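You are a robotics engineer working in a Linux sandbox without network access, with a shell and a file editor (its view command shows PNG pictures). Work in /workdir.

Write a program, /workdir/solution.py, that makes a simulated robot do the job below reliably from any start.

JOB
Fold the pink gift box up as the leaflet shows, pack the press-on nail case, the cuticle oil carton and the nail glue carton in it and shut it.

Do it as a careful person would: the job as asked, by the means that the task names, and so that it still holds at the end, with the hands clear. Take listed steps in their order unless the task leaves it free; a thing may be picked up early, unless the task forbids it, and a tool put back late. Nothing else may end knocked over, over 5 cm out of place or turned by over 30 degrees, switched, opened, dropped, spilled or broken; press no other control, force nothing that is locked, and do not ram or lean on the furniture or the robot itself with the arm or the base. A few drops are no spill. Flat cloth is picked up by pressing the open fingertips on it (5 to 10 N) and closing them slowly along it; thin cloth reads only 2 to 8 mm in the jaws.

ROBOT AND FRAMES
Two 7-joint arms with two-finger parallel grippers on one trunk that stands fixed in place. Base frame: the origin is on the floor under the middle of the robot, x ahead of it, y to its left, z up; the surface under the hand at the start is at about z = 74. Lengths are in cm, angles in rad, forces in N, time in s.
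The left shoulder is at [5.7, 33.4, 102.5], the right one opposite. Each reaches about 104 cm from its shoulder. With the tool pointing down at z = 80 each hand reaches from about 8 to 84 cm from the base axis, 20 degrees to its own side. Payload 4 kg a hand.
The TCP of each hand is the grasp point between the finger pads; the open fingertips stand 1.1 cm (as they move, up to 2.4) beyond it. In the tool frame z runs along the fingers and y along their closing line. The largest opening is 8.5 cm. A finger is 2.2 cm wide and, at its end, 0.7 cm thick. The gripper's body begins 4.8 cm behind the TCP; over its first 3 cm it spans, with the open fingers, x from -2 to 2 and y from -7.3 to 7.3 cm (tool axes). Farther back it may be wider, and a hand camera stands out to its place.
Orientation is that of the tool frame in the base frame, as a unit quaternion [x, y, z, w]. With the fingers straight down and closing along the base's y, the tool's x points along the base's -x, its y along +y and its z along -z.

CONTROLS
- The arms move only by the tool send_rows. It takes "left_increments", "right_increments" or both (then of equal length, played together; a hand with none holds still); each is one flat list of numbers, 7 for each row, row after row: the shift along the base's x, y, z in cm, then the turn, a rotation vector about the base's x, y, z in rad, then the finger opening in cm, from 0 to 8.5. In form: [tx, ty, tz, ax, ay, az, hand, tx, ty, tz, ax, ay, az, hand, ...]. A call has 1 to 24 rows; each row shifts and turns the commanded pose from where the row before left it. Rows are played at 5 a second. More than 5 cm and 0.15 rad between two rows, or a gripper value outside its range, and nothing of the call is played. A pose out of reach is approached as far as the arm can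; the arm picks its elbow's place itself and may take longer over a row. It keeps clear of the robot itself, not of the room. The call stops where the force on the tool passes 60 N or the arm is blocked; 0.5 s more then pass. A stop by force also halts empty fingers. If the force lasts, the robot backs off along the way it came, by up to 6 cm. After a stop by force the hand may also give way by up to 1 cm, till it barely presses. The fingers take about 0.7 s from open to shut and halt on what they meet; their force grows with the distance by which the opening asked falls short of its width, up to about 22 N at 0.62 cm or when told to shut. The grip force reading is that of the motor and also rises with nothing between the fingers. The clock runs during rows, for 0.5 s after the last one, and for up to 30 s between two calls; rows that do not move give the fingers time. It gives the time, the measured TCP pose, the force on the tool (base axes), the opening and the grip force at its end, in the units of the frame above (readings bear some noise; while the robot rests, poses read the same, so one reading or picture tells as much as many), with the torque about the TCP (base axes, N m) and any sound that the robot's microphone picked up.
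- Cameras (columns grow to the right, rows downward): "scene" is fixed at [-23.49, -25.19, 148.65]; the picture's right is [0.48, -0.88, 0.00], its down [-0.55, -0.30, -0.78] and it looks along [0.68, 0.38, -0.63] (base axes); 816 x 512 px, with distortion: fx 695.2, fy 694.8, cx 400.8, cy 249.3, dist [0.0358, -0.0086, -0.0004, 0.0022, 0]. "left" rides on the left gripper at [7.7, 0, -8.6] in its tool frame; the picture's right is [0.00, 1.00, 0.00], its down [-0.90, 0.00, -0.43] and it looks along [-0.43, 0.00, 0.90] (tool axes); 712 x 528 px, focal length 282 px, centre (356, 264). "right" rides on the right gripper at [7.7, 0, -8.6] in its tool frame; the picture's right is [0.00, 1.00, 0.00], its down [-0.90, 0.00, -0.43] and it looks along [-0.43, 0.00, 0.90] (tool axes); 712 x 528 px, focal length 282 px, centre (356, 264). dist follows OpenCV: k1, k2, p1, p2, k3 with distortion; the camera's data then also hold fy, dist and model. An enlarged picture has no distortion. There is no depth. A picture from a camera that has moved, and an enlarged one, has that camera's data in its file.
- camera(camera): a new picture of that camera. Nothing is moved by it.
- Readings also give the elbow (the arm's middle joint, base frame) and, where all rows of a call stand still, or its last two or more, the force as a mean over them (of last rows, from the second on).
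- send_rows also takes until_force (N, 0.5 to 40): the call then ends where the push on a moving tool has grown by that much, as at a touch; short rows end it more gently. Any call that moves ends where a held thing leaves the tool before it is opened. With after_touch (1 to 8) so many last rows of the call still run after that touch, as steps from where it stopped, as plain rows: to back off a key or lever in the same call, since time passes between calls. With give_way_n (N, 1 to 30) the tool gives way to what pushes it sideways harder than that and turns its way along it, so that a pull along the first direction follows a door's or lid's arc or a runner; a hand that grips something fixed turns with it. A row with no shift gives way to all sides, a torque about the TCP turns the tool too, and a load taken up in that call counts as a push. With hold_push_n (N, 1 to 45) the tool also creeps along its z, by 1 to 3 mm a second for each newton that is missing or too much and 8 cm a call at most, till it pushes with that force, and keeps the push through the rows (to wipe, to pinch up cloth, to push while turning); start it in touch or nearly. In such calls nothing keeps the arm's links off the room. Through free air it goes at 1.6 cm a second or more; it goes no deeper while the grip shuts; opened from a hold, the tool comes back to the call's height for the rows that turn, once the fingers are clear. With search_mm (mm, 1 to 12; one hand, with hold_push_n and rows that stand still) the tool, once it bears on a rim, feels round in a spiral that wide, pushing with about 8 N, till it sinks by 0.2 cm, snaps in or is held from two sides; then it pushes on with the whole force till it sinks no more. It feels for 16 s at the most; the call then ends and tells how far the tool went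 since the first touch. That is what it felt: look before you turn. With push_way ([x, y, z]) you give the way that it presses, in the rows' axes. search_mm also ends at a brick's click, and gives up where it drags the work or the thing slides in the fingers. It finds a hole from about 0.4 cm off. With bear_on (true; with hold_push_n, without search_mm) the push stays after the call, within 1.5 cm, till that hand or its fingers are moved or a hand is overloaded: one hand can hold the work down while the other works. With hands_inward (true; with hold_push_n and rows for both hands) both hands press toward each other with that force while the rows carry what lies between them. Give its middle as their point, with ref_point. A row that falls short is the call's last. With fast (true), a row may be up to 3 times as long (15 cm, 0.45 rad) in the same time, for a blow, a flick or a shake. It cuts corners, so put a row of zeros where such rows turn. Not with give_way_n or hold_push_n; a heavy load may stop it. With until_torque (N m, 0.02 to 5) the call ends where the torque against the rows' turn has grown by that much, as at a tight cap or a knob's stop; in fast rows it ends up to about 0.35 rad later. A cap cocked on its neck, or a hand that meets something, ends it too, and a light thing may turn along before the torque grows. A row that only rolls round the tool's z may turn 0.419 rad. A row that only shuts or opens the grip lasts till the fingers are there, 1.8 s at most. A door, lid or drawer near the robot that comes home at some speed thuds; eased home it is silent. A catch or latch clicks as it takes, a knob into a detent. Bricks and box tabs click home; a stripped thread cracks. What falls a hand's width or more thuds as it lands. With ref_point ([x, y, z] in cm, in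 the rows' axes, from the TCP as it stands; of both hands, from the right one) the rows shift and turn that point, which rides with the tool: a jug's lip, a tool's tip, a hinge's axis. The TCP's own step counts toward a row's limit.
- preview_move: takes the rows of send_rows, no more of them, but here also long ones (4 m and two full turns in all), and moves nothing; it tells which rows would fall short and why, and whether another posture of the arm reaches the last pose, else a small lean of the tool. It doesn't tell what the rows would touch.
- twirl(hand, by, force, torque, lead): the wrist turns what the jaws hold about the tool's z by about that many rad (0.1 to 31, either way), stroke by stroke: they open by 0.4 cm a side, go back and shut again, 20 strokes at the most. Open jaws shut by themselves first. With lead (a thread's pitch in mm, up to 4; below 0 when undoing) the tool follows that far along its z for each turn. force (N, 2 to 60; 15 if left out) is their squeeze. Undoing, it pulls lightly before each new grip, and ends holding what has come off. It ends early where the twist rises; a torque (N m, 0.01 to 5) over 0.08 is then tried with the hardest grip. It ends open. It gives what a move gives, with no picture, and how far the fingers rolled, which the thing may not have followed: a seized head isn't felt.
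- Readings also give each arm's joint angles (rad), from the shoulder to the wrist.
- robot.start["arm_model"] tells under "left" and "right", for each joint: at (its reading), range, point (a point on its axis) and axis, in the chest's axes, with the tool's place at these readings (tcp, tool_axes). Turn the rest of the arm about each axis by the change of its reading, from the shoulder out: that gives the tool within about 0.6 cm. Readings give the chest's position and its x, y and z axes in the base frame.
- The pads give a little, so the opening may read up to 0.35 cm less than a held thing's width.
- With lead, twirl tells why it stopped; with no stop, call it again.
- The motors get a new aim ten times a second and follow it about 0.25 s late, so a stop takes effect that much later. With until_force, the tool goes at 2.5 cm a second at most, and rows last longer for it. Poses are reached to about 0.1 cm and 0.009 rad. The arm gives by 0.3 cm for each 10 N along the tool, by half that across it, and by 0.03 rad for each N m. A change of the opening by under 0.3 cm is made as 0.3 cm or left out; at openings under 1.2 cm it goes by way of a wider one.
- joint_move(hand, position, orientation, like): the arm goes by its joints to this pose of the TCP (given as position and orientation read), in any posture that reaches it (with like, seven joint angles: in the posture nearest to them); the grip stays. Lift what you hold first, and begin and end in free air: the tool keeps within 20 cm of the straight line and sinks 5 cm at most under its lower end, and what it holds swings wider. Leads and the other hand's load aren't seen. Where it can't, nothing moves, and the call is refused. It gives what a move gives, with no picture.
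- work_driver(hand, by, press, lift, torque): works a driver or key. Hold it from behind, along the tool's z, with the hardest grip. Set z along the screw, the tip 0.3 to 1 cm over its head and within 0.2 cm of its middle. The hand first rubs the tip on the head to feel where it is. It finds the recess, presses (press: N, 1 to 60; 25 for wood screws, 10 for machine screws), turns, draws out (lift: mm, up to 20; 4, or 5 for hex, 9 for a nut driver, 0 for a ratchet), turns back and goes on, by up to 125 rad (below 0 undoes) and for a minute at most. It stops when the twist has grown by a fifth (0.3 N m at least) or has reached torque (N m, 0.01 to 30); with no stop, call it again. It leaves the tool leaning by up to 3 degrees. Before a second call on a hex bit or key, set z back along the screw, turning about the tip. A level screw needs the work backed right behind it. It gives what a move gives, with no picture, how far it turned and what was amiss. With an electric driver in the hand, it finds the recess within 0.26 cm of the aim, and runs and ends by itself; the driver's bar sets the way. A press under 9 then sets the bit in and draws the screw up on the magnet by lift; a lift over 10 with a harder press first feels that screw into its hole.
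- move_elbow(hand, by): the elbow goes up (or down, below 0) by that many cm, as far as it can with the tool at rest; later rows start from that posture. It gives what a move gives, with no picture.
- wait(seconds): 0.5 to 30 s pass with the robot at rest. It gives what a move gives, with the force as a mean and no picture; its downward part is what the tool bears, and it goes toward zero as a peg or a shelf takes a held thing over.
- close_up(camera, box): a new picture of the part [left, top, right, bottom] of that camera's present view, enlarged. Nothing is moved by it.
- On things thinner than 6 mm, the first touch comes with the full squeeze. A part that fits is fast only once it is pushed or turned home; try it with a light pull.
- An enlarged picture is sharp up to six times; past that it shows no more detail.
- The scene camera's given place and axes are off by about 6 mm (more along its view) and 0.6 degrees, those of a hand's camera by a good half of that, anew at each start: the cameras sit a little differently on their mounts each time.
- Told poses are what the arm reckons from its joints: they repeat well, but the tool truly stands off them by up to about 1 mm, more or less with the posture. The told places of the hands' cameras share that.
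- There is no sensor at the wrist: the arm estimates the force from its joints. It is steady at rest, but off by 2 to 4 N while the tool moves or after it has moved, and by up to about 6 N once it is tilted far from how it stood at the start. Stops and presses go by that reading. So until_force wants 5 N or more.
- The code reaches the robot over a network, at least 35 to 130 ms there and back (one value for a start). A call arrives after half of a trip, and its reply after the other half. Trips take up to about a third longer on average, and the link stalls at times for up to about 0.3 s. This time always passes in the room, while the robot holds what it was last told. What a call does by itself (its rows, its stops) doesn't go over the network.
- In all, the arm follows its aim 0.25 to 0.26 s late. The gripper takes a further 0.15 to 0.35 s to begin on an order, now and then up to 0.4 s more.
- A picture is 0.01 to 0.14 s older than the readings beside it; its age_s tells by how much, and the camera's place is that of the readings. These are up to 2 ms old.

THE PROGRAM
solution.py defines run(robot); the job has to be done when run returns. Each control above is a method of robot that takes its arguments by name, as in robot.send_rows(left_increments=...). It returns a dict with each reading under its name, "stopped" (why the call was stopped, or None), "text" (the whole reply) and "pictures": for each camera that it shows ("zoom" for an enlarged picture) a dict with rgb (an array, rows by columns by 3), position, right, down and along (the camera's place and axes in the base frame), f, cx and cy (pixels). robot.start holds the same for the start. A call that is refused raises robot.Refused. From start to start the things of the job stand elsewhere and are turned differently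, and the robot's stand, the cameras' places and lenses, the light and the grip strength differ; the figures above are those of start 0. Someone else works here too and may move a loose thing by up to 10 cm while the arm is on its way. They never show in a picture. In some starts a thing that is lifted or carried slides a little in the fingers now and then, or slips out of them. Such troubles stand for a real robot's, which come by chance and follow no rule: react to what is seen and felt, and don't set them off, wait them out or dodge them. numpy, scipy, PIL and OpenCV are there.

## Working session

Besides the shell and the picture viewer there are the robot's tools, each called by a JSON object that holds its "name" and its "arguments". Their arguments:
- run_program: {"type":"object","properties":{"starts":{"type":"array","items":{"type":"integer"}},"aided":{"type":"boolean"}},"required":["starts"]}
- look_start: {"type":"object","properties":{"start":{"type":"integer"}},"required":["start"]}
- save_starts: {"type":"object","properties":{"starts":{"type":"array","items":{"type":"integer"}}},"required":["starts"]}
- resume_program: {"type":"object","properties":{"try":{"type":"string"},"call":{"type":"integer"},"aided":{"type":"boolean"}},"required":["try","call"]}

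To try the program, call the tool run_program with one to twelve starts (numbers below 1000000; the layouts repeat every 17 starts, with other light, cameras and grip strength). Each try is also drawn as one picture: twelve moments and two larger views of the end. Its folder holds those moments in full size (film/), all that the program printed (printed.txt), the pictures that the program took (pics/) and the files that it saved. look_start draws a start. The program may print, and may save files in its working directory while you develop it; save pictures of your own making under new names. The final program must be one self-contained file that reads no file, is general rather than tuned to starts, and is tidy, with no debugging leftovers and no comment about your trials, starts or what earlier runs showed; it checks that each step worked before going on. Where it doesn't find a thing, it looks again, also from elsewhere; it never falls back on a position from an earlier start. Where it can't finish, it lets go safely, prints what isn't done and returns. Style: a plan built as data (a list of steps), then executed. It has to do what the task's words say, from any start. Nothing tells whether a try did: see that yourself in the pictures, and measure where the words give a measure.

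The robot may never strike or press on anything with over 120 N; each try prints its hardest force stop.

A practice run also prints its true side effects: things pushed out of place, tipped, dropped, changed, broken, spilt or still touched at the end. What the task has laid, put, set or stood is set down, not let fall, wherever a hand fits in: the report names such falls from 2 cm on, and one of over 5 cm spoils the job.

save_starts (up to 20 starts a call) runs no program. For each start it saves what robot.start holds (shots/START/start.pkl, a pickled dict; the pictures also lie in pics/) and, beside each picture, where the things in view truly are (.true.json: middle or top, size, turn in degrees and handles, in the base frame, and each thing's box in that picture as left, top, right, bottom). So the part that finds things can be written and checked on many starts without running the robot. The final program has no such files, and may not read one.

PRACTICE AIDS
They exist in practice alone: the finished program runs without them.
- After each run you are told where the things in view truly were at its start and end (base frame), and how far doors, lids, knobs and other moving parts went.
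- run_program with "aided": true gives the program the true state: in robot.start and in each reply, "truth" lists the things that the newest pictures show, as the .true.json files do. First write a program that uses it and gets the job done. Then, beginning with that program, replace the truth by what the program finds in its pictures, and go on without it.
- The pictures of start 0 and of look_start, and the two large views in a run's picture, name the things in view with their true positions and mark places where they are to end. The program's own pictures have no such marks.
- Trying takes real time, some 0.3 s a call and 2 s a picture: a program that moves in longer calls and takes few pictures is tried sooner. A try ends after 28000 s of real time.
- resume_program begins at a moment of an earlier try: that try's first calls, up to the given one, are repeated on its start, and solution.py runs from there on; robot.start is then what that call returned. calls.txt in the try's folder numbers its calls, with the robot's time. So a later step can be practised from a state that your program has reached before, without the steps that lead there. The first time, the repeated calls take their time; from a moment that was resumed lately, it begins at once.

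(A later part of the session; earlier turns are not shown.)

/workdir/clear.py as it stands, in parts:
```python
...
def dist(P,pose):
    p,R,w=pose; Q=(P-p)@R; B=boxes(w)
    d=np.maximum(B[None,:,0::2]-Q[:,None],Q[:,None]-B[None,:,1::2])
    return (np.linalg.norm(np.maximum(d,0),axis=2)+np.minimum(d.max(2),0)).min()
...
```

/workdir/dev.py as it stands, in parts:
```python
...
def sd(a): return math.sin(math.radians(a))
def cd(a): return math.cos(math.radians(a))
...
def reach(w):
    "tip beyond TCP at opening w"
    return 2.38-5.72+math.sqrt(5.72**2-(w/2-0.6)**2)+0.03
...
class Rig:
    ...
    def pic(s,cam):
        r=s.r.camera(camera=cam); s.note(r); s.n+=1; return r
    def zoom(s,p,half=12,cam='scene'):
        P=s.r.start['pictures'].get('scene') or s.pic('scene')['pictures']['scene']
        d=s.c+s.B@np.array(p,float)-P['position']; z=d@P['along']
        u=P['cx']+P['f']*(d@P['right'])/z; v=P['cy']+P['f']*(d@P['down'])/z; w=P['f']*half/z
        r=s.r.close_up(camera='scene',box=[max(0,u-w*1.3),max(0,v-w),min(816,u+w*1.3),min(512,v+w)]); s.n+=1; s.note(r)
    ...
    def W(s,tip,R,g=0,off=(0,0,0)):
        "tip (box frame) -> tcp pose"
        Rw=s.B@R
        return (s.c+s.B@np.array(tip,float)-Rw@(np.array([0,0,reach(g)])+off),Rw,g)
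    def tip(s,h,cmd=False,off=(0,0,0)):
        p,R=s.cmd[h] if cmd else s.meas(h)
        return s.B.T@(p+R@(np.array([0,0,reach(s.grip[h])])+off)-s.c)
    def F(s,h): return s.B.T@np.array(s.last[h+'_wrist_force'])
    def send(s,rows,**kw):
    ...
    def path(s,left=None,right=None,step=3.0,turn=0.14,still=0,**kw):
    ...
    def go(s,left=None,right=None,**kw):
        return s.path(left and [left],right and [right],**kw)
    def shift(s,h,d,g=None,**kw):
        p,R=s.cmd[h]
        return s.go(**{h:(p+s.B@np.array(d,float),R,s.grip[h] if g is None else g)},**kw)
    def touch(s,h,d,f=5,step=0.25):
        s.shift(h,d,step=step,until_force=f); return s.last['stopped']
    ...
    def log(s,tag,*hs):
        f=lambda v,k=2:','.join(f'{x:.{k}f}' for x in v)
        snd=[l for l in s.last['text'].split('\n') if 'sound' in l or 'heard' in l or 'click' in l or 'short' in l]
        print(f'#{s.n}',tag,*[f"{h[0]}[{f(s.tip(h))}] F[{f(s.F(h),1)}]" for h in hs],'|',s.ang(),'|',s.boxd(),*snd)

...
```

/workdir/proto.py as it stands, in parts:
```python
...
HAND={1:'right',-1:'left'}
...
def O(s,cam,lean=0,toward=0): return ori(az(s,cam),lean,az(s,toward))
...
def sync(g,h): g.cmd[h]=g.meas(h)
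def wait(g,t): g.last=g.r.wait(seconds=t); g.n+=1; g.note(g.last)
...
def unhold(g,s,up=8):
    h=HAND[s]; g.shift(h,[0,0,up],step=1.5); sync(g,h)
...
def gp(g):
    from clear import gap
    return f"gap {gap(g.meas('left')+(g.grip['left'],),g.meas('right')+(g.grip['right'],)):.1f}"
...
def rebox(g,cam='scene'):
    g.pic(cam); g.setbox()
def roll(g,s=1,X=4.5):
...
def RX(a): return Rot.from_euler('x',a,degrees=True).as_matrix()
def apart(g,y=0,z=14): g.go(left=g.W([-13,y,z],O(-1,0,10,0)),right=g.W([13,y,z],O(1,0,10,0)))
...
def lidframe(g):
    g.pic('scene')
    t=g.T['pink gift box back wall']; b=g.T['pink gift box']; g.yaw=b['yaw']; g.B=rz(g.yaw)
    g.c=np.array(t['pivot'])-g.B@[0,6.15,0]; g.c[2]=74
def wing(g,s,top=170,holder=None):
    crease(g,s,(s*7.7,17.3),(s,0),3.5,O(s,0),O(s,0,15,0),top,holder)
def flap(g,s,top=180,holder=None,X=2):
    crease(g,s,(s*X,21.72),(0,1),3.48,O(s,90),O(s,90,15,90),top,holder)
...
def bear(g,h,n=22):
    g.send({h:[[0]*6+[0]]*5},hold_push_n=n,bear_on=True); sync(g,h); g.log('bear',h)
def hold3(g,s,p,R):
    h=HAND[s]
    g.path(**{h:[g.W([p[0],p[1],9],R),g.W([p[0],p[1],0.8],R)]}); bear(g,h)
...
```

```bash
cd /workdir; cat >> proto.py <<'EOF'
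def tipback(g,s=1,th=44):
    h=HAND[s]; go=lambda poses,**k:g.path(**{h:poses},**k)
    def at(t,w,up=0):
        R=RX(-(t-22))@O(s,90); p=np.array([0,6.15,0.15])+RX(-t)@np.array([s*8.15,-5.6,1.9])
        return g.W(p-up*R[:,2],R,w)
    go([at(th,4,7),at(th,4)]); g.log('round '+gp(g),h); go([at(th,0)],still=4); g.log('gripped',h)
    unhold(g,-s,7); g.go(**{HAND[-s]:g.W([-s*13,17,18],O(-s,0,10,0))})
    go([at(t,0) for t in np.linspace(th,0,8)]); g.pic('scene'); g.log('back',h)
    go([at(0,3)],still=3); go([at(0,3,8)]); g.pic('scene'); g.log('off',h)
def lidpt(b,l,d,t=0.15):
    return np.array([6.15,0.15])+4.29*np.array([cd(b),sd(b)])+d*np.array([cd(b+l),sd(b+l)])+t*np.array([sd(b+l),-cd(b+l)])
def close(g,s=-1,b0=44):
    h=HAND[s]; o=HAND[-s]; go=lambda poses,**k:g.path(**{h:poses},**k)
    H=O(-s,0,25,-40)
    g.path(**{o:[g.W([-s*5,-6.1,10],H),g.W([-s*5,-6.1,5.3],H)]}); bear(g,o,12)
    def P(y,z,lean=0): return g.W([s*1.5,y,z],RX(-lean)@O(s,90),0,(-1.1,0,0))
    def lg(t): g.pic('scene'); g.log(t+' '+gp(g),h)
    def C(b,l,d=11.28): y,z=lidpt(b,l,d); return P(y+0.05,z-2.0)
    y,z=lidpt(b0-5,0,11.28)
    go([P(y+1,z+8),P(y+1,z-2)])
    for b,l in ((60,10),(75,12),(88,14)): go([C(b,l)],step=1); lg(f'{b},{l}')
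    for b,l in ((90,30),(90,45),(88,60),(85,72),(85,79),(87,82),(90,85),(90,88),(90,90)):
        go([P(*lidpt(b,l,9.2),8)],step=1); lg(f'{b},{l}')
    g.shift(h,[0,0,-0.5],still=2); lg('press'); wait(g,3); g.zoom([0,0,2],10)
    g.shift(h,[0,0,2],step=0.4); lg('up'); g.shift(h,[0,0,6]); unhold(g,-s); apart(g,0,16); wait(g,3); lg('end'); g.zoom([0,0,2],10)
EOF
cat > solution.py <<'EOF'
from sys import path; path.insert(0,'/workdir')
from proto import *
def run(robot):
    g=Rig(robot); g.grip={'left':0,'right':0}; lidframe(g)
    g.go(right=g.W([13,12,16],O(1,45)))
    tipback(g); rebox(g)
    g.go(left=g.W([-6,20,22],O(-1,90)),right=g.W([10,-5,14],O(1,20,15,0)))
    close(g)
EOF
```

```text
(no output)
```

{"name": "resume_program", "arguments": {"try": "runs/038_start11", "call": 203, "aided": true}}

```text
start 11: the program ran to its end; ended at 417 s after 54 calls; force stops 0; side effects: none; picture: runs/039_start11/film.png
truly, at the start (base frame, cm): pink gift box middle [37.3, 3.8, 74.1], turned -98.0 degrees; press-on nail case middle [46.6, -30.1, 75.6], turned 156.0 degrees; pink gift box inside top [37.5, 3.8, 74.3], turned -98.0 degrees; cuticle oil carton middle [39.3, -26.8, 75.8], turned 66.0 degrees; nail glue carton middle [33.1, -24.0, 75.6], turned 66.0 degrees; pink gift box left lid wing middle [54.8, 10.7, 74.1], turned to 0.0 degrees (shut 90.0, open 0.0); pink gift box lid middle [53.3, 1.6, 74.1], turned to -0.0 degrees (shut 90.0, open 0.0); pink gift box left back ear middle [46.9, 12.9, 74.1], turned to 0.0 degrees (shut 90.0, open 0.0); pink gift box back wall middle [45.5, 2.7, 74.1], turned to -0.0 degrees (shut 90.0, open 0.0); pink gift box lid flap middle [60.5, 0.5, 74.1], turned to 0.0 degrees (shut 90.0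, open 0.0); pink gift box right lid wing middle [52.2, -7.7, 74.1], turned to 0.0 degrees (shut 90.0, open 0.0); pink gift box left side middle [38.7, 14.0, 74.1], turned to 0.0 degrees (shut 90.0, open 0.0); pink gift box right back ear middle [44.0, -7.5, 74.1], turned to 0.0 degrees (shut 90.0, open 0.0); pink gift box right side middle [35.8, -6.4, 74.1], turned to 0.0 degrees (shut 90.0, open 0.0); pink gift box left front ear middle [30.3, 15.2, 74.1], turned to -0.0 degrees (shut 90.0, open 0.0); pink gift box front wall middle [29.0, 5.0, 74.1], turned to -0.0 degrees (shut 90.0, open 0.0)
truly, at the end (base frame, cm): pink gift box middle [38.4, 3.7, 74.1], turned -95.0 degrees; press-on nail case middle [46.6, -30.1, 75.6], turned 156.0 degrees; pink gift box inside top [38.6, 3.6, 74.3], turned -95.0 degrees; cuticle oil carton middle [39.3, -26.8, 75.8], turned 66.0 degrees; nail glue carton middle [33.1, -24.0, 75.6], turned 66.0 degrees; pink gift box left lid wing middle [44.7, 10.7, 82.8], turned to 96.8 degrees (shut 90.0, open 0.0); pink gift box right lid wing middle [43.4, -4.3, 82.8], turned to 96.4 degrees (shut 90.0, open 0.0); pink gift box lid flap middle [42.6, 3.3, 87.6], turned to 99.8 degrees (shut 90.0, open 0.0); pink gift box left side middle [39.1, 11.8, 76.3], turned to 89.5 degrees (shut 90.0, open 0.0); pink gift box right side middle [37.7, -4.5, 76.3], turned to 89.9 degrees (shut 90.0, open 0.0); pink gift box lid middle [45.6, 3.0, 83.0], turned to 54.5 degrees (shut 90.0, open 0.0); pink gift box left back ear middle [44.8, 8.9, 76.3], turned to 86.5 degrees (shut 90.0, open 0.0); pink gift box left front ear middle [33.0, 9.6, 76.3], turned to 89.5 degrees (shut 90.0, open 0.0); pink gift box right front ear middle [32.1,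 -1.3, 76.3], turned to 89.5 degrees (shut 90.0, open 0.0); pink gift box right back ear middle [43.8, -2.5, 76.3], turned to 86.8 degrees (shut 90.0, open 0.0); pink gift box wall top middle [32.5, 4.2, 78.4], turned to 91.7 degrees (shut 90.0, open 0.0)
truly, parts that move: pink gift box left lid wing turns from 90 (shut) to 0 (open) degrees: 0 at the start, 0 to 96.9 on the way, 96.8 at the end; pink gift box lid turns from 90 (shut) to 0 (open) degrees: -0 at the start, -0 to 93.7 on the way, 54.5 at the end; pink gift box left back ear turns from 90 (shut) to 0 (open) degrees: 0 at the start, 0 to 90.1 on the way, 86.5 at the end; pink gift box back wall turns from 90 (shut) to 0 (open) degrees: -0 at the start, -0 to 90.6 on the way, 77 at the end; pink gift box lid flap turns from 90 (shut) to 0 (open) degrees: 0 at the start, 0 to 107.4 on the way, 99.8 at the end; pink gift box right lid wing turns from 90 (shut) to 0 (open) degrees: 0 at the start, 0 to 167.4 on the way, 96.4 at the end; pink gift box left side turns from 90 (shut) to 0 (open) degrees: 0 at the start, 0 to 89.6 on the way, 89.5 at the end; pink gift box right back ear turns from 90 (shut) to 0 (open) degrees: 0 at the start, 0 to 90.1 on the way, 86.8 at the end
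#3 round gap 5.0 r[8.12,3.49,5.38] F[0.3,-0.5,-1.3] | Rs=90 Lbe=86 Rbe=86 fw=89 wt=92 iw=87 bw=44 flap=100 Lw=97 Rw=97 | box 0.1,1.7,4.5,0 t44
#4 gripped r[8.20,3.55,5.38] F[0.3,-0.5,-0.2] |  | box 0.1,1.7,4.4,0 t44
#8 back r[8.27,0.63,2.14] F[1.4,-1.3,4.3] | bw=43 | box 0.1,0.0,0.2,0 t0
#11 off r[8.15,-2.31,9.46] F[0.9,-0.7,-0.9] | Ls=89 | box 0.0,0.0,0.1,0 t0
#15 bear r[4.87,-5.88,4.93] F[4.9,-1.8,11.5] |  | box -0.1,0.1,0.1,0 t0
#18 60,10 gap 14.2 l[-1.45,13.52,12.46] F[1.5,0.4,0.5] | Lbe=88 Rbe=88 bw=65 lid=3 | box -0.1,0.1,0.1,0 t0
#20 75,12 gap 11.0 l[-1.46,9.33,13.61] F[0.2,0.7,-0.2] | Lbe=89 Rbe=89 bw=80 lid=5 | box -0.1,0.1,0.2,0 t0
#22 88,14 gap 7.5 l[-1.46,5.41,13.53] F[0.7,0.6,0.8] | Lbe=90 Rbe=90 bw=91 lid=11 | box -0.1,0.1,0.2,0 t1
#24 90,30 gap 5.6 l[-1.43,2.94,12.39] F[0.1,2.8,0.6] | lid=28 | box -0.1,0.1,0.2,0 t0
#26 90,45 gap 3.5 l[-1.45,0.96,10.89] F[-0.8,1.5,0.5] | lid=44 | box -0.1,0.1,0.2,0 t0
#28 88,60 gap 2.1 l[-1.42,-0.24,9.29] F[0.4,0.6,-0.9] | lid=56 | box -0.1,0.1,0.2,0 t0
#30 85,72 gap 1.4 l[-1.46,-0.63,7.99] F[0.3,0.4,0.0] | lid=65 flap=103 | box -0.1,0.1,0.1,0 t0
#32 85,79 gap 0.9 l[-1.44,-1.00,7.01] F[3.1,0.5,0.0] | lid=72 | box -0.2,0.1,0.1,0 t0
#34 87,82 gap 0.8 l[-1.47,-1.28,6.25] F[1.0,3.7,2.9] | lid=77 flap=107 | box -0.2,0.1,0.1,0 t0
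#36 90,85 gap 0.8 l[-1.48,-1.28,5.71] F[-1.1,7.3,11.0] | bw=88 lid=83 flap=103 | box -0.2,0.1,0.1,1 t0
#38 90,88 gap 0.6 l[-1.39,-1.93,4.77] F[1.1,-0.6,0.9] | bw=90 lid=90 flap=100 | box -0.2,0.1,0.1,1 t0
#40 90,90 gap 0.5 l[-1.45,-1.88,4.43] F[0.8,-0.9,0.7] | lid=92 | box -0.2,0.1,0.1,1 t0
#42 press gap 0.4 l[-1.48,-1.87,4.22] F[-1.3,-1.4,7.6] | fw=90 lid=94 | box -0.2,0.1,0.1,1 t0
#47 up gap 0.7 l[-1.49,-1.85,5.87] F[0.6,-0.9,-0.5] | Lfe=90 lid=86 | box -0.2,0.1,0.1,1 t0
#52 end gap 19.0 l[-12.89,0.14,15.94] F[1.2,0.7,0.2] | Lbe=86 Rbe=87 lid=54 | box -0.3,0.2,0.1,1 t0
```

```bash
cd /workdir; cat > boxm.py <<'EOF'
import numpy as np
from scipy.spatial.transform import Rotation as Rot
def sym(h): return h+[(-x,y) for x,y in h[::-1]]
PAN={'floor':(None,None,None,sym([(8.15,-6.15),(8.15,6.15)])),
 'fw':('floor',(0,-6.15),(0,-1),sym([(8.2,-10.46),(8.2,-6.15)])),
 'wt':('fw',(0,-10.46),(0,-1),sym([(7.75,-11.15),(7.75,-10.46)])),
 'iw':('wt',(0,-11.15),(0,-1),sym([(7.55,-15.4),(7.75,-11.15)])),
 'bw':('floor',(0,6.15),(0,1),sym([(8.2,6.15),(8.2,10.44)])),
 'lid':('bw',(0,10.44),(0,1),sym([(7.7,10.44),(7.7,21.72)])),
 'flap':('lid',(0,21.72),(0,1),sym([(7.5,21.72),(6,25.2)]))}
for s,n in ((1,'R'),(-1,'L')):
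    m=lambda P:[(s*x,y) for x,y in P]
    PAN[n+'s']=('floor',(s*8.15,0),(s,0),m([(8.15,-5.8),(12.42,-5.8),(12.42,5.8),(8.15,5.8)]))
    PAN[n+'fe']=(n+'s',(0,-5.8),(0,-1),m([(8.45,-5.8),(8.45,-11.3),(11.3,-11.3),(12.3,-9.3),(12.3,-5.8)]))
    PAN[n+'be']=(n+'s',(0,5.8),(0,1),m([(8.45,5.8),(12.3,5.8),(12.3,8.7),(11.3,10.7),(8.45,10.7)]))
    PAN[n+'w']=('lid',(s*7.7,0),(s,0),m([(7.7,10.9),(9.3,11.6),(10.6,13),(11.2,14.9),(11.2,19.8),(7.7,21.3)]))
def xf(name,A):
    par,p,d,_=PAN[name]
    if par is None: return np.eye(3),np.zeros(3)
    R0,t0=xf(par,A); p=np.array([*p,0.15]); R=Rot.from_rotvec(np.radians(A.get(name,0))*np.array([d[1],-d[0],0.])).as_matrix()
    return R0@R,R0@(p-R@p)+t0
def cloud(A,names=None,step=0.5):
    out=[]
    for n in names or PAN:
        P=np.array(PAN[n][3]); c=P.mean(0); E=np.vstack([np.linspace(a,b,2+int(np.linalg.norm(a-b)/step)) for a,b in zip(P,np.roll(P,-1,0))])
        E=np.vstack([c+(E-c)*k for k in (1,0.75,0.5,0.25)]); R,t=xf(n,A)
        out.append(np.c_[E,np.full(len(E),0.15)]@R.T+t)
    return np.vstack(out)
TRAY=dict(Ls=90,Rs=90,Lfe=90,Rfe=90,Lbe=86,Rbe=86,fw=90,wt=90,iw=90)
EOF
cat > t1.py <<'EOF'
from proto import *; from boxm import *; import clear
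def W(tip,R,w=0,off=(0,0,0)): return (np.array(tip,float)-R@(np.array([0,0,reach(w)])+off),R,w)
for name,H in (('O(1,0,25,-40) X5',W([5,-6.1,4.9],O(1,0,25,-40))),('O(1,0,30,-30) X6.5',W([6.5,-6.1,4.9],O(1,0,30,-30))),('O(1,40,25,-40) X5',W([5,-6.1,4.9],O(1,40,25,-40))),('O(1,-40,25,-40) X5',W([5,-6.1,4.9],O(1,-40,25,-40))),('O(1,90,20,-90) X0',W([0,-6.1,4.9],O(1,90,20,-90)))):
    print(name,[(l,round(clear.dist(cloud(dict(TRAY,bw=90,lid=l,flap=58,Lw=92,Rw=92),['lid','flap','Lw','Rw']),H),1)) for l in (0,10,20,30,40,50,60)])
pt=lambda b,l,f,r:lidpt(b,l,11.28,0)+r*np.array([cd(b+l+f),sd(b+l+f)])+0.15*np.array([sd(b+l+f),-cd(b+l+f)])
for l in (55,60,65,70,72,75,80): print(l,[pt(90,l,f,3.48) for f in (58,80,100)],[pt(90,l,f,2.2) for f in (58,80,100)])
for nA,RA,offA in (('90',O(-1,90),(-1.1,0,0)),('90 lean',O(-1,90,15,30),(-1.1,0,0)),('0',O(-1,0,20,0),(0,-0.55,0))):
  for nB,RB,offB in (('90',O(1,90,10,-60),(1.1,0,0)),('0',O(1,0,20,-45),(0,-0.55,0)),('45',O(1,45,20,-45),(0,0,0))):
    A=W([-1,*lidpt(90,68,3.5)],RA,0,offA); B=W([1.5,-5.2,5.2],RB,0,offB)
    print(nA,nB,round(clear.gap(A,B),1),round(clear.dist(cloud(dict(TRAY,bw=90,lid=68,flap=100),['lid']),B),1))
EOF
python3 t1.py
```

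```text
O(1,0,25,-40) X5 [(0, np.float64(4.6)), (10, np.float64(3.1)), (20, np.float64(1.6)), (30, np.float64(-0.1)), (40, np.float64(0.3)), (50, np.float64(-0.6)), (60, np.float64(-0.5))]
O(1,0,30,-30) X6.5 [(0, np.float64(4.6)), (10, np.float64(3.1)), (20, np.float64(2.3)), (30, np.float64(1.1)), (40, np.float64(0.9)), (50, np.float64(0.2)), (60, np.float64(0.1))]
O(1,40,25,-40) X5 [(0, np.float64(5.6)), (10, np.float64(4.0)), (20, np.float64(1.7)), (30, np.float64(-0.2)), (40, np.float64(-0.1)), (50, np.float64(-0.3)), (60, np.float64(-0.2))]
O(1,-40,25,-40) X5 [(0, np.float64(5.4)), (10, np.float64(4.1)), (20, np.float64(3.0)), (30, np.float64(1.9)), (40, np.float64(1.4)), (50, np.float64(0.4)), (60, np.float64(-0.4))]
O(1,90,20,-90) X0 [(0, np.float64(3.8)), (10, np.float64(2.1)), (20, np.float64(2.2)), (30, np.float64(2.9)), (40, np.float64(2.2)), (50, np.float64(0.7)), (60, np.float64(-0.2))]
55 [array([-6.35,  9.69]), array([-5.66,  8.56]), array([-4.7 ,  7.82])] [array([-5.17, 10.19]), array([-4.75,  9.46]), array([-4.16,  8.98])]
60 [array([-6.76,  8.58]), array([-5.97,  7.51]), array([-4.95,  6.86])] [array([-5.63,  9.18]), array([-5.15,  8.49]), array([-4.51,  8.06])]
65 [array([-7.07,  7.44]), array([-6.19,  6.44]), array([-5.12,  5.88])] [array([-6.  ,  8.13]), array([-5.46,  7.49]), array([-4.79,  7.12])]
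70 [array([-7.28,  6.27]), array([-6.32,  5.36]), array([-5.2,  4.9])] [array([-6.28,  7.06]), array([-5.68,  6.47]), array([-4.98,  6.16])]
72 [array([-7.34,  5.8 ]), array([-6.34,  4.92]), array([-5.21,  4.5 ])] [array([-6.36,  6.63]), array([-5.74,  6.05]), array([-5.03,  5.77])]
75 [array([-7.39,  5.1 ]), array([-6.35,  4.27]), array([-5.2 ,  3.91])] [array([-6.46,  5.97]), array([-5.81,  5.43]), array([-5.09,  5.18])]
80 [array([-7.4 ,  3.91]), array([-6.29,  3.18]), array([-5.11,  2.92])] [array([-6.54,  4.86]), array([-5.85,  4.38]), array([-5.11,  4.2 ])]
90 90 -0.5 1.2
90 0 1.7 0.2
90 45 0.7 0.1
90 lean 90 1.7 1.2
90 lean 0 4.6 0.2
90 lean 45 3.5 0.1
0 90 0.6 1.2
0 0 2.9 0.2
0 45 0.7 0.1
```

```bash
cd /workdir; cat >> proto.py <<'EOF'
def flappt(b,l,f,r): return lidpt(b,l,11.28,0)+r*np.array([cd(b+l+f),sd(b+l+f)])+0.15*np.array([sd(b+l+f),-cd(b+l+f)])
def close(g,s=-1,b0=44):
    h=HAND[s]; o=HAND[-s]; go=lambda poses,**k:g.path(**{h:poses},**k); go2=lambda poses,**k:g.path(**{o:poses},**k)
    H=O(-s,90,15,-80)
    Q=lambda y,z,R=H:g.W([-s*1.5,y,z],R,0,(1.1,0,0))
    go2([Q(-4.9,10),Q(-4.9,5.4)]); bear(g,o,20)
    def P(y,z,lean=0): return g.W([s*1.0,y,z],O(s,90,lean,45),0,(-1.1,0,0))
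    def lg(t,h=h): g.pic('scene'); g.log(t+' '+gp(g),h)
    def C(b,l,d=11.28): y,z=lidpt(b,l,d); return P(y+0.05,z-1.0)
    y,z=lidpt(b0-5,0,11.28)
    go([P(y+1,z+8),P(y+1,z-1)])
    go([C(60,10),C(75,12),C(88,14)],step=1); lg('88,14')
    go([P(*lidpt(90,20,7),8),P(*lidpt(90,24,3.8),15)],step=1); lg('slid')
    go([P(*lidpt(90,l,3.8),15) for l in (35,45)],step=0.5); lg('45')
    sync(g,o); go2([Q(-5,6),Q(-9,7)]); lg('holder off')
    go([P(*lidpt(90,l,3.8),15) for l in (55,66)],step=0.5); lg('66')
    R=O(-s,90,10,-60)
    y,z=flappt(90,66,50,2.4); go2([Q(y-1,z+0.8,R)])
    for l,f in ((66,60),(66,75),(66,90),(66,104)):
        go2([Q(*flappt(90,l,f,2.4),R)],step=0.3); lg(f'flap {f}',o)
    for l in (71,76):
        g.path(**{o:[Q(*flappt(90,l,104,2.4),R)],h:[P(*lidpt(90,l,3.8),15)]},step=0.3); lg(f'down {l}',o)
    g.zoom([0,-3,4],8)
    go2([Q(-6.5,5.3,R)],step=0.5); lg('B off',o)
    R=O(-s,90,5,-60); go2([Q(-7,9,R),Q(-2.5,9,R),Q(-2.5,6.5,R)]); lg('B on lid',o)
    go([P(5,14,15)]); g.go(**{h:g.W([s*13,4,18],O(s,45,10,0))}); lg('A off')
    for z in (5.6,5.0,4.6,4.3,4.0): go2([Q(-2.5,z,R)],step=0.3); lg(f'z {z}',o)
    wait(g,3); go2([Q(-2.5,7,R)],step=0.5); lg('up',o); apart(g,0,16); lg('apart'); wait(g,10); lg('10s');  wait(g,30); lg('40s'); g.zoom([0,0,2],10)
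EOF
cat > solution.py <<'EOF'
from sys import path; path.insert(0,'/workdir')
from proto import *
def run(robot):
    g=Rig(robot); g.grip={'left':0,'right':0}; lidframe(g)
    log=g.log; g.log=lambda t,*h: log(t,*h) if t.startswith('done') else None
    g.go(right=g.W([13,4,17],O(1,40))); unhold(g,-1); apart(g,17,12); lidframe(g)
    wing(g,-1,top=161,holder=lambda:hold3(g,1,[1,16.5],O(1,0,25,0)))
    unhold(g,1); apart(g,17,12); lidframe(g)
    g.go(left=g.W([-6,24,10],O(-1,90)))
    flap(g,-1,holder=lambda:hold3(g,1,[1.5,14],O(1,0,25,-20)),X=1.5,top=104)
    unhold(g,1); g.go(left=g.W([-8,21,12],O(-1,45))); apart(g,17,12); lidframe(g)
    wing(g,1,top=161,holder=lambda:hold3(g,-1,[-1,16.5],O(-1,0,25,0)))
    g.go(right=g.W([13,12,16],O(1,45)))
    tipback(g); rebox(g); g.log=log
    g.go(left=g.W([-6,20,22],O(-1,90)),right=g.W([4,-6,12],O(1,90,15,-80))); g.log('ready')
    close(g)
EOF
```

```text
(no output)
```

{"name": "resume_program", "arguments": {"try": "runs/032_start11", "call": 125, "aided": true}}

```text
start 11: the program ran to its end; ended at 441 s after 132 calls; force stops 0; side effects: none; picture: runs/040_start11/film.png
truly, at the start (base frame, cm): pink gift box middle [37.3, 3.8, 74.1], turned -98.0 degrees; press-on nail case middle [46.6, -30.1, 75.6], turned 156.0 degrees; pink gift box inside top [37.5, 3.8, 74.3], turned -98.0 degrees; cuticle oil carton middle [39.3, -26.8, 75.8], turned 66.0 degrees; nail glue carton middle [33.1, -24.0, 75.6], turned 66.0 degrees; pink gift box left lid wing middle [54.8, 10.7, 74.1], turned to 0.0 degrees (shut 90.0, open 0.0); pink gift box lid middle [53.3, 1.6, 74.1], turned to -0.0 degrees (shut 90.0, open 0.0); pink gift box left back ear middle [46.9, 12.9, 74.1], turned to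 0.0 degrees (shut 90.0, open 0.0); pink gift box back wall middle [45.5, 2.7, 74.1], turned to -0.0 degrees (shut 90.0, open 0.0); pink gift box lid flap middle [60.5, 0.5, 74.1], turned to 0.0 degrees (shut 90.0, open 0.0); pink gift box right lid wing middle [52.2, -7.7, 74.1], turned to 0.0 degrees (shut 90.0, open 0.0); pink gift box left side middle [38.7, 14.0, 74.1], turned to 0.0 degrees (shut 90.0, open 0.0); pink gift box right back ear middle [44.0, -7.5, 74.1], turned to 0.0 degrees (shut 90.0, open 0.0); pink gift box right side middle [35.8, -6.4, 74.1], turned to 0.0 degrees (shut 90.0, open 0.0); pink gift box left front ear middle [30.3, 15.2, 74.1], turned to -0.0 degrees (shut 90.0, open 0.0); pink gift box front wall middle [29.0, 5.0, 74.1], turned to -0.0 degrees (shut 90.0, open 0.0)
truly, at the end (base frame, cm): pink gift box middle [40.9, 3.6, 74.1], turned -93.0 degrees; press-on nail case middle [46.6, -30.1, 75.6], turned 156.0 degrees; pink gift box inside top [41.1, 3.6, 74.3], turned -93.0 degrees; cuticle oil carton middle [39.3, -26.8, 75.8], turned 66.0 degrees; nail glue carton middle [33.1, -24.0, 75.6], turned 66.0 degrees; pink gift box right side middle [40.5, -4.6, 76.3], turned to 89.9 degrees (shut 90.0, open 0.0); pink gift box left side middle [41.3, 11.7, 76.3], turned to 89.4 degrees (shut 90.0, open 0.0); pink gift box right front ear middle [34.8, -1.6, 76.3], turned to 89.5 degrees (shut 90.0, open 0.0); pink gift box left front ear middle [35.4, 9.3, 76.3], turned to 89.5 degrees (shut 90.0, open 0.0); pink gift box wall top middle [35.1, 3.9, 78.4], turned to 91.7 degrees (shut 90.0, open 0.0); pink gift box right back ear middle [46.6, -2.5, 76.3], turned to 85.2 degrees (shut 90.0, open 0.0); pink gift box left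 back ear middle [47.3, 9.0, 76.3], turned to 84.6 degrees (shut 90.0, open 0.0); pink gift box left lid wing middle [54.7, 10.5, 81.5], turned to 91.2 degrees (shut 90.0, open 0.0); pink gift box right lid wing middle [53.9, -4.8, 81.5], turned to 91.3 degrees (shut 90.0, open 0.0); pink gift box inner wall middle [35.5, 3.8, 76.3], turned to 87.4 degrees (shut 90.0, open 0.0); pink gift box front wall middle [34.7, 3.9, 76.3], turned to 89.3 degrees (shut 90.0, open 0.0)
truly, parts that move: pink gift box left lid wing turns from 90 (shut) to 0 (open) degrees: 0 at the start, 0 to 159.7 on the way, 91.2 at the end; pink gift box lid turns from 90 (shut) to 0 (open) degrees: -0 at the start, -2 to 0.1 on the way, -0.8 at the end; pink gift box left back ear turns from 90 (shut) to 0 (open) degrees: 0 at the start, 0 to 85.6 on the way, 84.6 at the end; pink gift box back wall turns from 90 (shut) to 0 (open) degrees: -0 at the start, -0 to 44.4 on the way, 37.1 at the end; pink gift box lid flap turns from 90 (shut) to 0 (open) degrees: 0 at the start, 0 to 22.2 on the way, 7.8 at the end; pink gift box right lid wing turns from 90 (shut) to 0 (open) degrees: 0 at the start, 0 to 159.1 on the way, 91.3 at the end; pink gift box left side turns from 90 (shut) to 0 (open) degrees: 0 at the start, 0 to 89.5 on the way, 89.4 at the end; pink gift box right back ear turns from 90 (shut) to 0 (open) degrees: 0 at the start, 0 to 85.9 on the way, 85.2 at the end
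L 3.59
#22 done l[-10.30,17.25,7.95] F[0.9,0.8,-1.2] | Ls=89 Rs=90 Lbe=86 Rbe=86 wt=92 iw=87 bw=44 Lw=91 | box -0.1,1.7,4.5,0 t44
L 3.51
#43 done l[-1.49,24.23,7.92] F[0.5,-0.2,-0.5] | flap=8 | box 0.1,1.6,4.5,2 t44
L 3.47
#64 done r[10.29,17.37,8.03] F[0.1,-2.0,1.0] | Rw=91 | box -0.0,1.7,4.4,0 t44
#76 ready | fw=89 bw=42 | box 0.0,0.0,0.1,0 t0
#78 bear r[1.51,-5.69,4.62] F[5.6,-2.6,19.5] | fw=91 | box 0.0,0.0,0.1,0 t0
#81 88,14 gap 2.8 l[-1.05,5.24,14.55] F[-0.5,-1.0,-0.7] | Lbe=84 Rbe=84 bw=31 lid=-2 | box -0.0,0.1,0.1,0 t0
#83 slid gap 2.8 l[-0.98,5.81,7.77] F[0.5,-0.2,0.1] |  | box -0.0,0.1,0.1,0 t0
#85 45 gap 2.1 l[-0.96,4.68,7.07] F[0.2,0.6,0.5] |  | box -0.0,0.1,0.1,0 t0
#87 holder off gap 5.0 l[-0.98,4.71,7.04] F[0.6,0.7,0.9] | fw=89 | box -0.0,0.1,0.1,0 t0
#89 66 gap 4.3 l[-0.93,3.78,5.90] F[0.0,1.0,1.4] |  | box -0.0,0.1,0.1,0 t0
#92 flap 60 gap 2.4 r[1.57,-7.23,6.75] F[0.5,-2.1,1.2] |  | box -0.0,0.1,0.1,0 t0
#94 flap 75 gap 2.2 r[1.55,-6.78,6.22] F[0.9,-2.6,0.5] |  | box -0.0,0.1,0.1,0 t0
#96 flap 90 gap 2.0 r[1.53,-6.33,5.89] F[1.7,-0.3,0.4] |  | box -0.0,0.1,0.1,0 t0
#98 flap 104 gap 1.7 r[1.57,-5.79,5.68] F[2.0,-0.9,1.2] |  | box -0.0,0.1,0.1,0 t0
#100 down 71 gap 1.5 r[1.54,-5.93,4.74] F[1.2,0.2,2.4] |  | box -0.0,0.1,0.1,0 t0
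#102 down 76 gap 1.4 r[1.52,-5.90,4.60] F[4.4,-0.9,18.9] | bw=32 | box -0.0,0.1,0.2,0 t0
#106 B off gap 2.3 r[1.53,-7.42,4.48] F[1.3,2.0,5.9] | Rfe=90 bw=31 | box -0.1,-0.3,2.1,0 t19
#108 B on lid gap -1.1 r[1.59,-3.54,5.51] F[1.6,-2.0,1.8] | bw=36 | box -0.2,3.1,2.2,2 t20
OFF left [-1.07  0.35 -3.22] [] [0.361, 0.641, -0.209, 1.614, -0.122, 0.981, -0.375]
#111 A off gap 7.7 l[-13.03,4.07,17.98] F[0.9,0.5,-0.5] | Lbe=85 Rbe=85 bw=37 | box -0.2,2.8,0.1,2 t0
#113 z 5.6 gap 7.8 r[1.58,-3.61,4.66] F[0.4,-1.0,0.7] | lid=-1 | box -0.2,2.8,0.1,2 t0
#115 z 5.0 gap 7.8 r[1.51,-3.55,4.55] F[2.0,-1.4,10.0] |  | box -0.2,2.8,0.1,2 t0
#117 z 4.6 gap 7.8 r[1.51,-3.52,4.53] F[4.4,-2.2,18.6] |  | box -0.2,2.8,0.1,2 t0
#119 z 4.3 gap 7.8 r[1.53,-3.48,4.53] F[5.4,-2.3,22.2] | fw=91 | box -0.2,2.8,0.1,2 t0
#121 z 4.0 gap 7.9 r[1.53,-3.47,4.52] F[6.5,-3.5,28.7] |  | box -0.2,2.8,0.1,2 t0
#124 up gap 7.7 r[1.63,-3.59,6.07] F[1.4,0.2,0.7] | fw=89 | box -0.2,2.8,0.1,2 t0
#126 apart gap 19.3 l[-12.97,0.10,15.97] F[1.3,2.1,0.3] |  | box -0.2,2.8,0.1,2 t0
#128 10s gap 19.3 l[-12.99,0.12,15.96] F[1.2,1.7,0.6] |  | box -0.2,2.8,0.1,2 t0
#130 40s gap 19.3 l[-12.99,0.12,15.96] F[1.3,2.1,0.4] |  | box -0.2,2.8,0.1,2 t0
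```

```bash
cd /workdir; cat >> proto.py <<'EOF'
def bear(g,h,n=25):
    g.send({h:[[0]*6+[0]]*5},hold_push_n=n,bear_on=True,push_way=[0,0,-1]); sync(g,h); g.log('bear',h)
def crease(g,s,hinge,out,length,R,R2,top=170,holder=None,push=13):
    h=HAND[s]; o=HAND[-s]; off=(-1.1,0,0); hinge=np.array([*hinge,0.]); out=np.array([*out,0.])
    P=lambda r,z,R=R:g.W(hinge+r*out+[0,0,z],R,0,off)
    go=lambda poses,**k:g.path(**{h:poses},**k)
    rz_=lambda:((g.tip(h,off=off)-hinge)@out,g.tip(h,off=off)[2])
    def lg(t): g.pic('scene'); g.log(t+' r%.2f z%.2f '%rz_()+gp(g),h,o)
    holder()
    go([P(length+0.9,7),P(length+0.9,1)]); g.touch(h,[0,0,-2]); z0=g.tip(h,off=off)[2]
    r=length-1.0
    go([P(length-1.5,z0+0.03)],step=0.2,until_force=6); L=rz_()[0]; lg('edge')
    way=[float(x) for x in -g.B@out]
    n=9; g.send({h:[[0]*7]*4+[[0,0,0.55*L/n,0,0,0,0]]*n},hold_push_n=push,push_way=way); lg('lift'); sync(g,h)
    go([P(rz_()[0]-0.7,rz_()[1])]+[P((L-0.7)*cd(a),0.15+(L-0.7)*sd(a)) for a in (50,60,70,80)]+[P(0.15,r+0.15)],step=0.4); lg('a90')
    at=lambda a:P(r*cd(a)+0.15*sd(a),0.15+r*sd(a)-0.15*cd(a))
    go([at(a) for a in np.linspace(95,top,2+int((top-95)/12))],still=2); wait(g,3); lg('over')
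    go([at(a) for a in np.linspace(top,75,6)]+[P(2.5,8)]); lg('done'); sync(g,h)
EOF
cat > solution.py <<'EOF'
from sys import path; path.insert(0,'/workdir')
from proto import *
def run(robot):
    g=Rig(robot); g.grip={'left':0,'right':0}; lidframe(g)
    unhold(g,1); apart(g,17,12); lidframe(g)
    g.go(left=g.W([-6,24,10],O(-1,90)))
    flap(g,-1,holder=lambda:hold3(g,1,[0.3,14],O(1,0,25,-20)),X=0.3,top=104)
    unhold(g,1); g.go(left=g.W([-8,21,12],O(-1,45))); apart(g,17,12); lidframe(g)
    wing(g,1,top=161,holder=lambda:hold3(g,-1,[-1,17.3],O(-1,0,25,0)))
EOF
```

```text
(no output)
```

{"name": "resume_program", "arguments": {"try": "runs/040_start11", "call": 147, "aided": true}}

```text
start 11: the program ran to its end; ended at 335 s after 39 calls; force stops 0; side effects: nail box lid is still touched; picture: runs/041_start11/film.png
truly, at the start (base frame, cm): pink gift box middle [37.3, 3.8, 74.1], turned -98.0 degrees; press-on nail case middle [46.6, -30.1, 75.6], turned 156.0 degrees; pink gift box inside top [37.5, 3.8, 74.3], turned -98.0 degrees; cuticle oil carton middle [39.3, -26.8, 75.8], turned 66.0 degrees; nail glue carton middle [33.1, -24.0, 75.6], turned 66.0 degrees; pink gift box left lid wing middle [54.8, 10.7, 74.1], turned to 0.0 degrees (shut 90.0, open 0.0); pink gift box lid middle [53.3, 1.6, 74.1], turned to -0.0 degrees (shut 90.0, open 0.0); pink gift box left back ear middle [46.9, 12.9, 74.1], turned to 0.0 degrees (shut 90.0, open 0.0); pink gift box back wall middle [45.5, 2.7, 74.1], turned to -0.0 degrees (shut 90.0, open 0.0); pink gift box lid flap middle [60.5, 0.5, 74.1], turned to 0.0 degrees (shut 90.0, open 0.0); pink gift box right lid wing middle [52.2, -7.7, 74.1], turned to 0.0 degrees (shut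 90.0, open 0.0); pink gift box left side middle [38.7, 14.0, 74.1], turned to 0.0 degrees (shut 90.0, open 0.0); pink gift box right back ear middle [44.0, -7.5, 74.1], turned to 0.0 degrees (shut 90.0, open 0.0); pink gift box right side middle [35.8, -6.4, 74.1], turned to 0.0 degrees (shut 90.0, open 0.0); pink gift box left front ear middle [30.3, 15.2, 74.1], turned to -0.0 degrees (shut 90.0, open 0.0); pink gift box front wall middle [29.0, 5.0, 74.1], turned to -0.0 degrees (shut 90.0, open 0.0)
truly, at the end (base frame, cm): pink gift box middle [40.0, 3.5, 78.5], turned -97.0 degrees; press-on nail case middle [46.6, -30.1, 75.6], turned 156.0 degrees; pink gift box inside top [40.2, 3.4, 78.5], turned -97.0 degrees; nail glue carton middle [33.1, -24.0, 75.6], turned 66.0 degrees; pink gift box lid middle [54.2, 1.8, 74.1], turned to 0.0 degrees (shut 90.0, open 0.0); pink gift box lid flap middle [60.6, 1.0, 75.7], turned to 62.6 degrees (shut 90.0, open 0.0); pink gift box left lid wing middle [55.4, 9.4, 75.7], turned to 91.3 degrees (shut 90.0, open 0.0); pink gift box back wall middle [46.5, 2.7, 74.1], turned to 44.3 degrees (shut 90.0, open 0.0); pink gift box right lid wing middle [53.4, -7.5, 74.2], turned to 1.9 degrees (shut 90.0, open 0.0); pink gift box left back ear middle [46.4, 8.5, 75.8], turned to 85.5 degrees (shut 90.0, open 0.0); pink gift box right back ear middle [45.1, -2.9, 75.8], turned to 85.9 degrees (shut 90.0, open 0.0); pink gift box right side middle [40.5, -4.8, 80.0], turned to 89.7 degrees (shut 90.0, open 0.0); pink gift box left side middle [42.4, 11.4, 80.0], turned to 89.3 degrees (shut 90.0, open 0.0); pink gift box wall top middle [38.8, 3.6, 85.6], turned to 91.8 degrees (shut 90.0, open 0.0); pink gift box inner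 wall middle [37.6, 3.7, 83.8], turned to 87.2 degrees (shut 90.0, open 0.0); pink gift box front wall middle [37.1, 3.8, 84.3], turned to 89.3 degrees (shut 90.0, open 0.0)
truly, parts that move: pink gift box left lid wing turns from 90 (shut) to 0 (open) degrees: 0 at the start, 0 to 159.7 on the way, 91.3 at the end; pink gift box lid turns from 90 (shut) to 0 (open) degrees: -0 at the start, -0 to 0.1 on the way, 0 at the end; pink gift box left back ear turns from 90 (shut) to 0 (open) degrees: 0 at the start, 0 to 85.6 on the way, 85.5 at the end; pink gift box back wall turns from 90 (shut) to 0 (open) degrees: -0 at the start, -0 to 44.4 on the way, 44.3 at the end; pink gift box lid flap turns from 90 (shut) to 0 (open) degrees: 0 at the start, 0 to 111 on the way, 62.6 at the end; pink gift box right lid wing turns from 90 (shut) to 0 (open) degrees: 0 at the start, 0 to 1.9 on the way, 1.9 at the end; pink gift box left side turns from 90 (shut) to 0 (open) degrees: 0 at the start, 0 to 89.4 on the way, 89.3 at the end; pink gift box right back ear turns from 90 (shut) to 0 (open) degrees: 0 at the start, 0 to 85.9 on the way, 85.9 at the end
#7 bear r[0.31,14.09,0.70] F[5.5,-5.5,26.1] | Ls=89 Rs=90 Lbe=86 Rbe=86 wt=92 iw=87 bw=44 Lw=91 | box -0.1,1.7,4.5,0 t44
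#11 edge r3.44 z-0.04 gap 2.0 l[-0.34,26.26,-0.04] F[0.2,1.2,1.1] r[0.30,14.10,0.70] F[5.3,-5.2,26.2] |  | box -0.1,1.7,4.5,0 t44
OFF left [-0.65  0.11  2.1 ] [] [0.469, 1.08, -0.099, 0.922, 0.099, 1.131, -0.435]
#13 lift r2.80 z2.05 gap 2.4 l[-0.35,25.62,2.06] F[-0.2,5.8,0.3] r[0.29,14.10,0.70] F[5.2,-5.1,26.0] | flap=37 | box -0.1,1.7,4.5,0 t44
#15 a90 r-0.14 z2.61 gap 1.8 l[-0.27,22.68,2.60] F[0.3,3.5,0.5] r[0.29,14.10,0.70] F[5.2,-5.1,25.6] | flap=95 | box -0.1,1.7,4.5,0 t44
#18 over r-0.81 z2.47 gap 1.1 l[-0.30,22.01,2.46] F[0.0,3.9,1.3] r[0.27,14.11,0.70] F[5.0,-5.0,25.9] | flap=111 | box -0.1,1.7,4.5,0 t44
#20 done r1.98 z7.77 gap 4.6 l[-0.34,24.80,7.75] F[0.9,-0.4,0.7] r[0.27,14.11,0.70] F[5.0,-4.9,25.9] | flap=63 | box -0.1,1.7,4.5,0 t44
#26 bear l[-1.04,17.32,0.65] F[-2.4,-9.7,26.0] |  | box 0.0,1.7,4.5,0 t44
#30 edge r3.42 z0.03 gap 7.5 r[12.22,17.24,0.03] F[2.2,1.2,-0.8] l[-1.03,17.35,0.65] F[-2.2,-9.4,26.1] |  | box 0.0,1.7,4.5,0 t44
OFF right [0.2  1.03 1.88] [] [0.667, 0.845, 0.37, 1.522, -0.37, 0.848, -1.861]
#32 lift r2.37 z1.91 gap 6.5 r[11.17,17.31,1.91] F[2.3,-0.8,0.3] l[-1.03,17.36,0.65] F[-2.3,-9.1,26.1] | Rw=2 | box 0.0,1.7,4.5,0 t44
#34 a90 r0.13 z2.64 gap 4.3 r[8.93,17.26,2.64] F[1.7,-0.4,0.2] l[-1.04,17.37,0.65] F[-2.1,-9.1,25.9] |  | box 0.0,1.8,4.5,0 t44
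#37 over r-2.30 z1.09 gap 1.8 r[6.50,17.27,1.09] F[1.7,-0.4,3.6] l[-1.02,17.38,0.65] F[-2.0,-8.9,25.6] |  | box 0.0,1.8,4.5,0 t44
#39 done r2.47 z8.05 gap 8.5 r[11.27,17.32,8.05] F[1.5,0.3,0.1] l[-0.99,17.41,0.63] F[-2.1,-8.9,25.8] |  | box 0.0,1.8,4.5,0 t44
```

```bash
cd /workdir; cat >> proto.py <<'EOF'
def crease(g,s,hinge,out,length,R,R2,top=170,holder=None):
    h=HAND[s]; o=HAND[-s]; off=(-1.1,0,0); hinge=np.array([*hinge,0.]); out=np.array([*out,0.])
    P=lambda r,z,R=R:g.W(hinge+r*out+[0,0,z],R,0,off)
    go=lambda poses,**k:g.path(**{h:poses},**k)
    rz_=lambda:((g.tip(h,off=off)-hinge)@out,g.tip(h,off=off)[2])
    def lg(t): g.pic('scene'); g.log(t+' r%.2f z%.2f '%rz_()+gp(g),h)
    holder()
    r=length-1.0
    for attempt in range(4):
        go([P(length+0.9,3 if attempt else 7),P(length+0.9,1)]); g.touch(h,[0,0,-2]); z0=g.tip(h,off=off)[2]
        go([P(length-1.5,z0+0.02)],step=0.2,until_force=6); L=rz_()[0]; F0=g.F(h)
        A=lambda a:P((L*cd(a)-np.interp(a,[0,20,50],[0.9,1.1,0.7])),z0+L*sd(a)*np.interp(a,[0,50],[1,0.85]))
        go([P(L-0.45,z0),A(0),A(0)]+[A(a) for a in range(4,49,4)]); lg('a48')
        if (g.F(h)-F0)@out>4: break
    go([P(0.15,r+0.15)],step=0.4); lg('a90')
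    at=lambda a:P(r*cd(a)+0.15*sd(a),0.15+r*sd(a)-0.15*cd(a))
    go([at(a) for a in np.linspace(95,top,2+int((top-95)/12))],still=2); wait(g,3); lg('over')
    go([at(a) for a in np.linspace(top,75,6)]+[P(2.5,8)]); lg('done'); sync(g,h)
EOF
cat > solution.py <<'EOF'
from sys import path; path.insert(0,'/workdir')
from proto import *
def run(robot):
    g=Rig(robot); g.grip={'left':0,'right':0}; lidframe(g)
    wing(g,1,top=161,holder=lambda:0)
    log=g.log; g.log=lambda t,*h: None
    g.go(right=g.W([13,12,16],O(1,45)))
    tipback(g); rebox(g); g.log=log
    g.go(left=g.W([-6,20,22],O(-1,90)),right=g.W([4,-6,12],O(1,90,15,-80))); g.log('ready')
    close(g)
EOF
```

```text
(no output)
```

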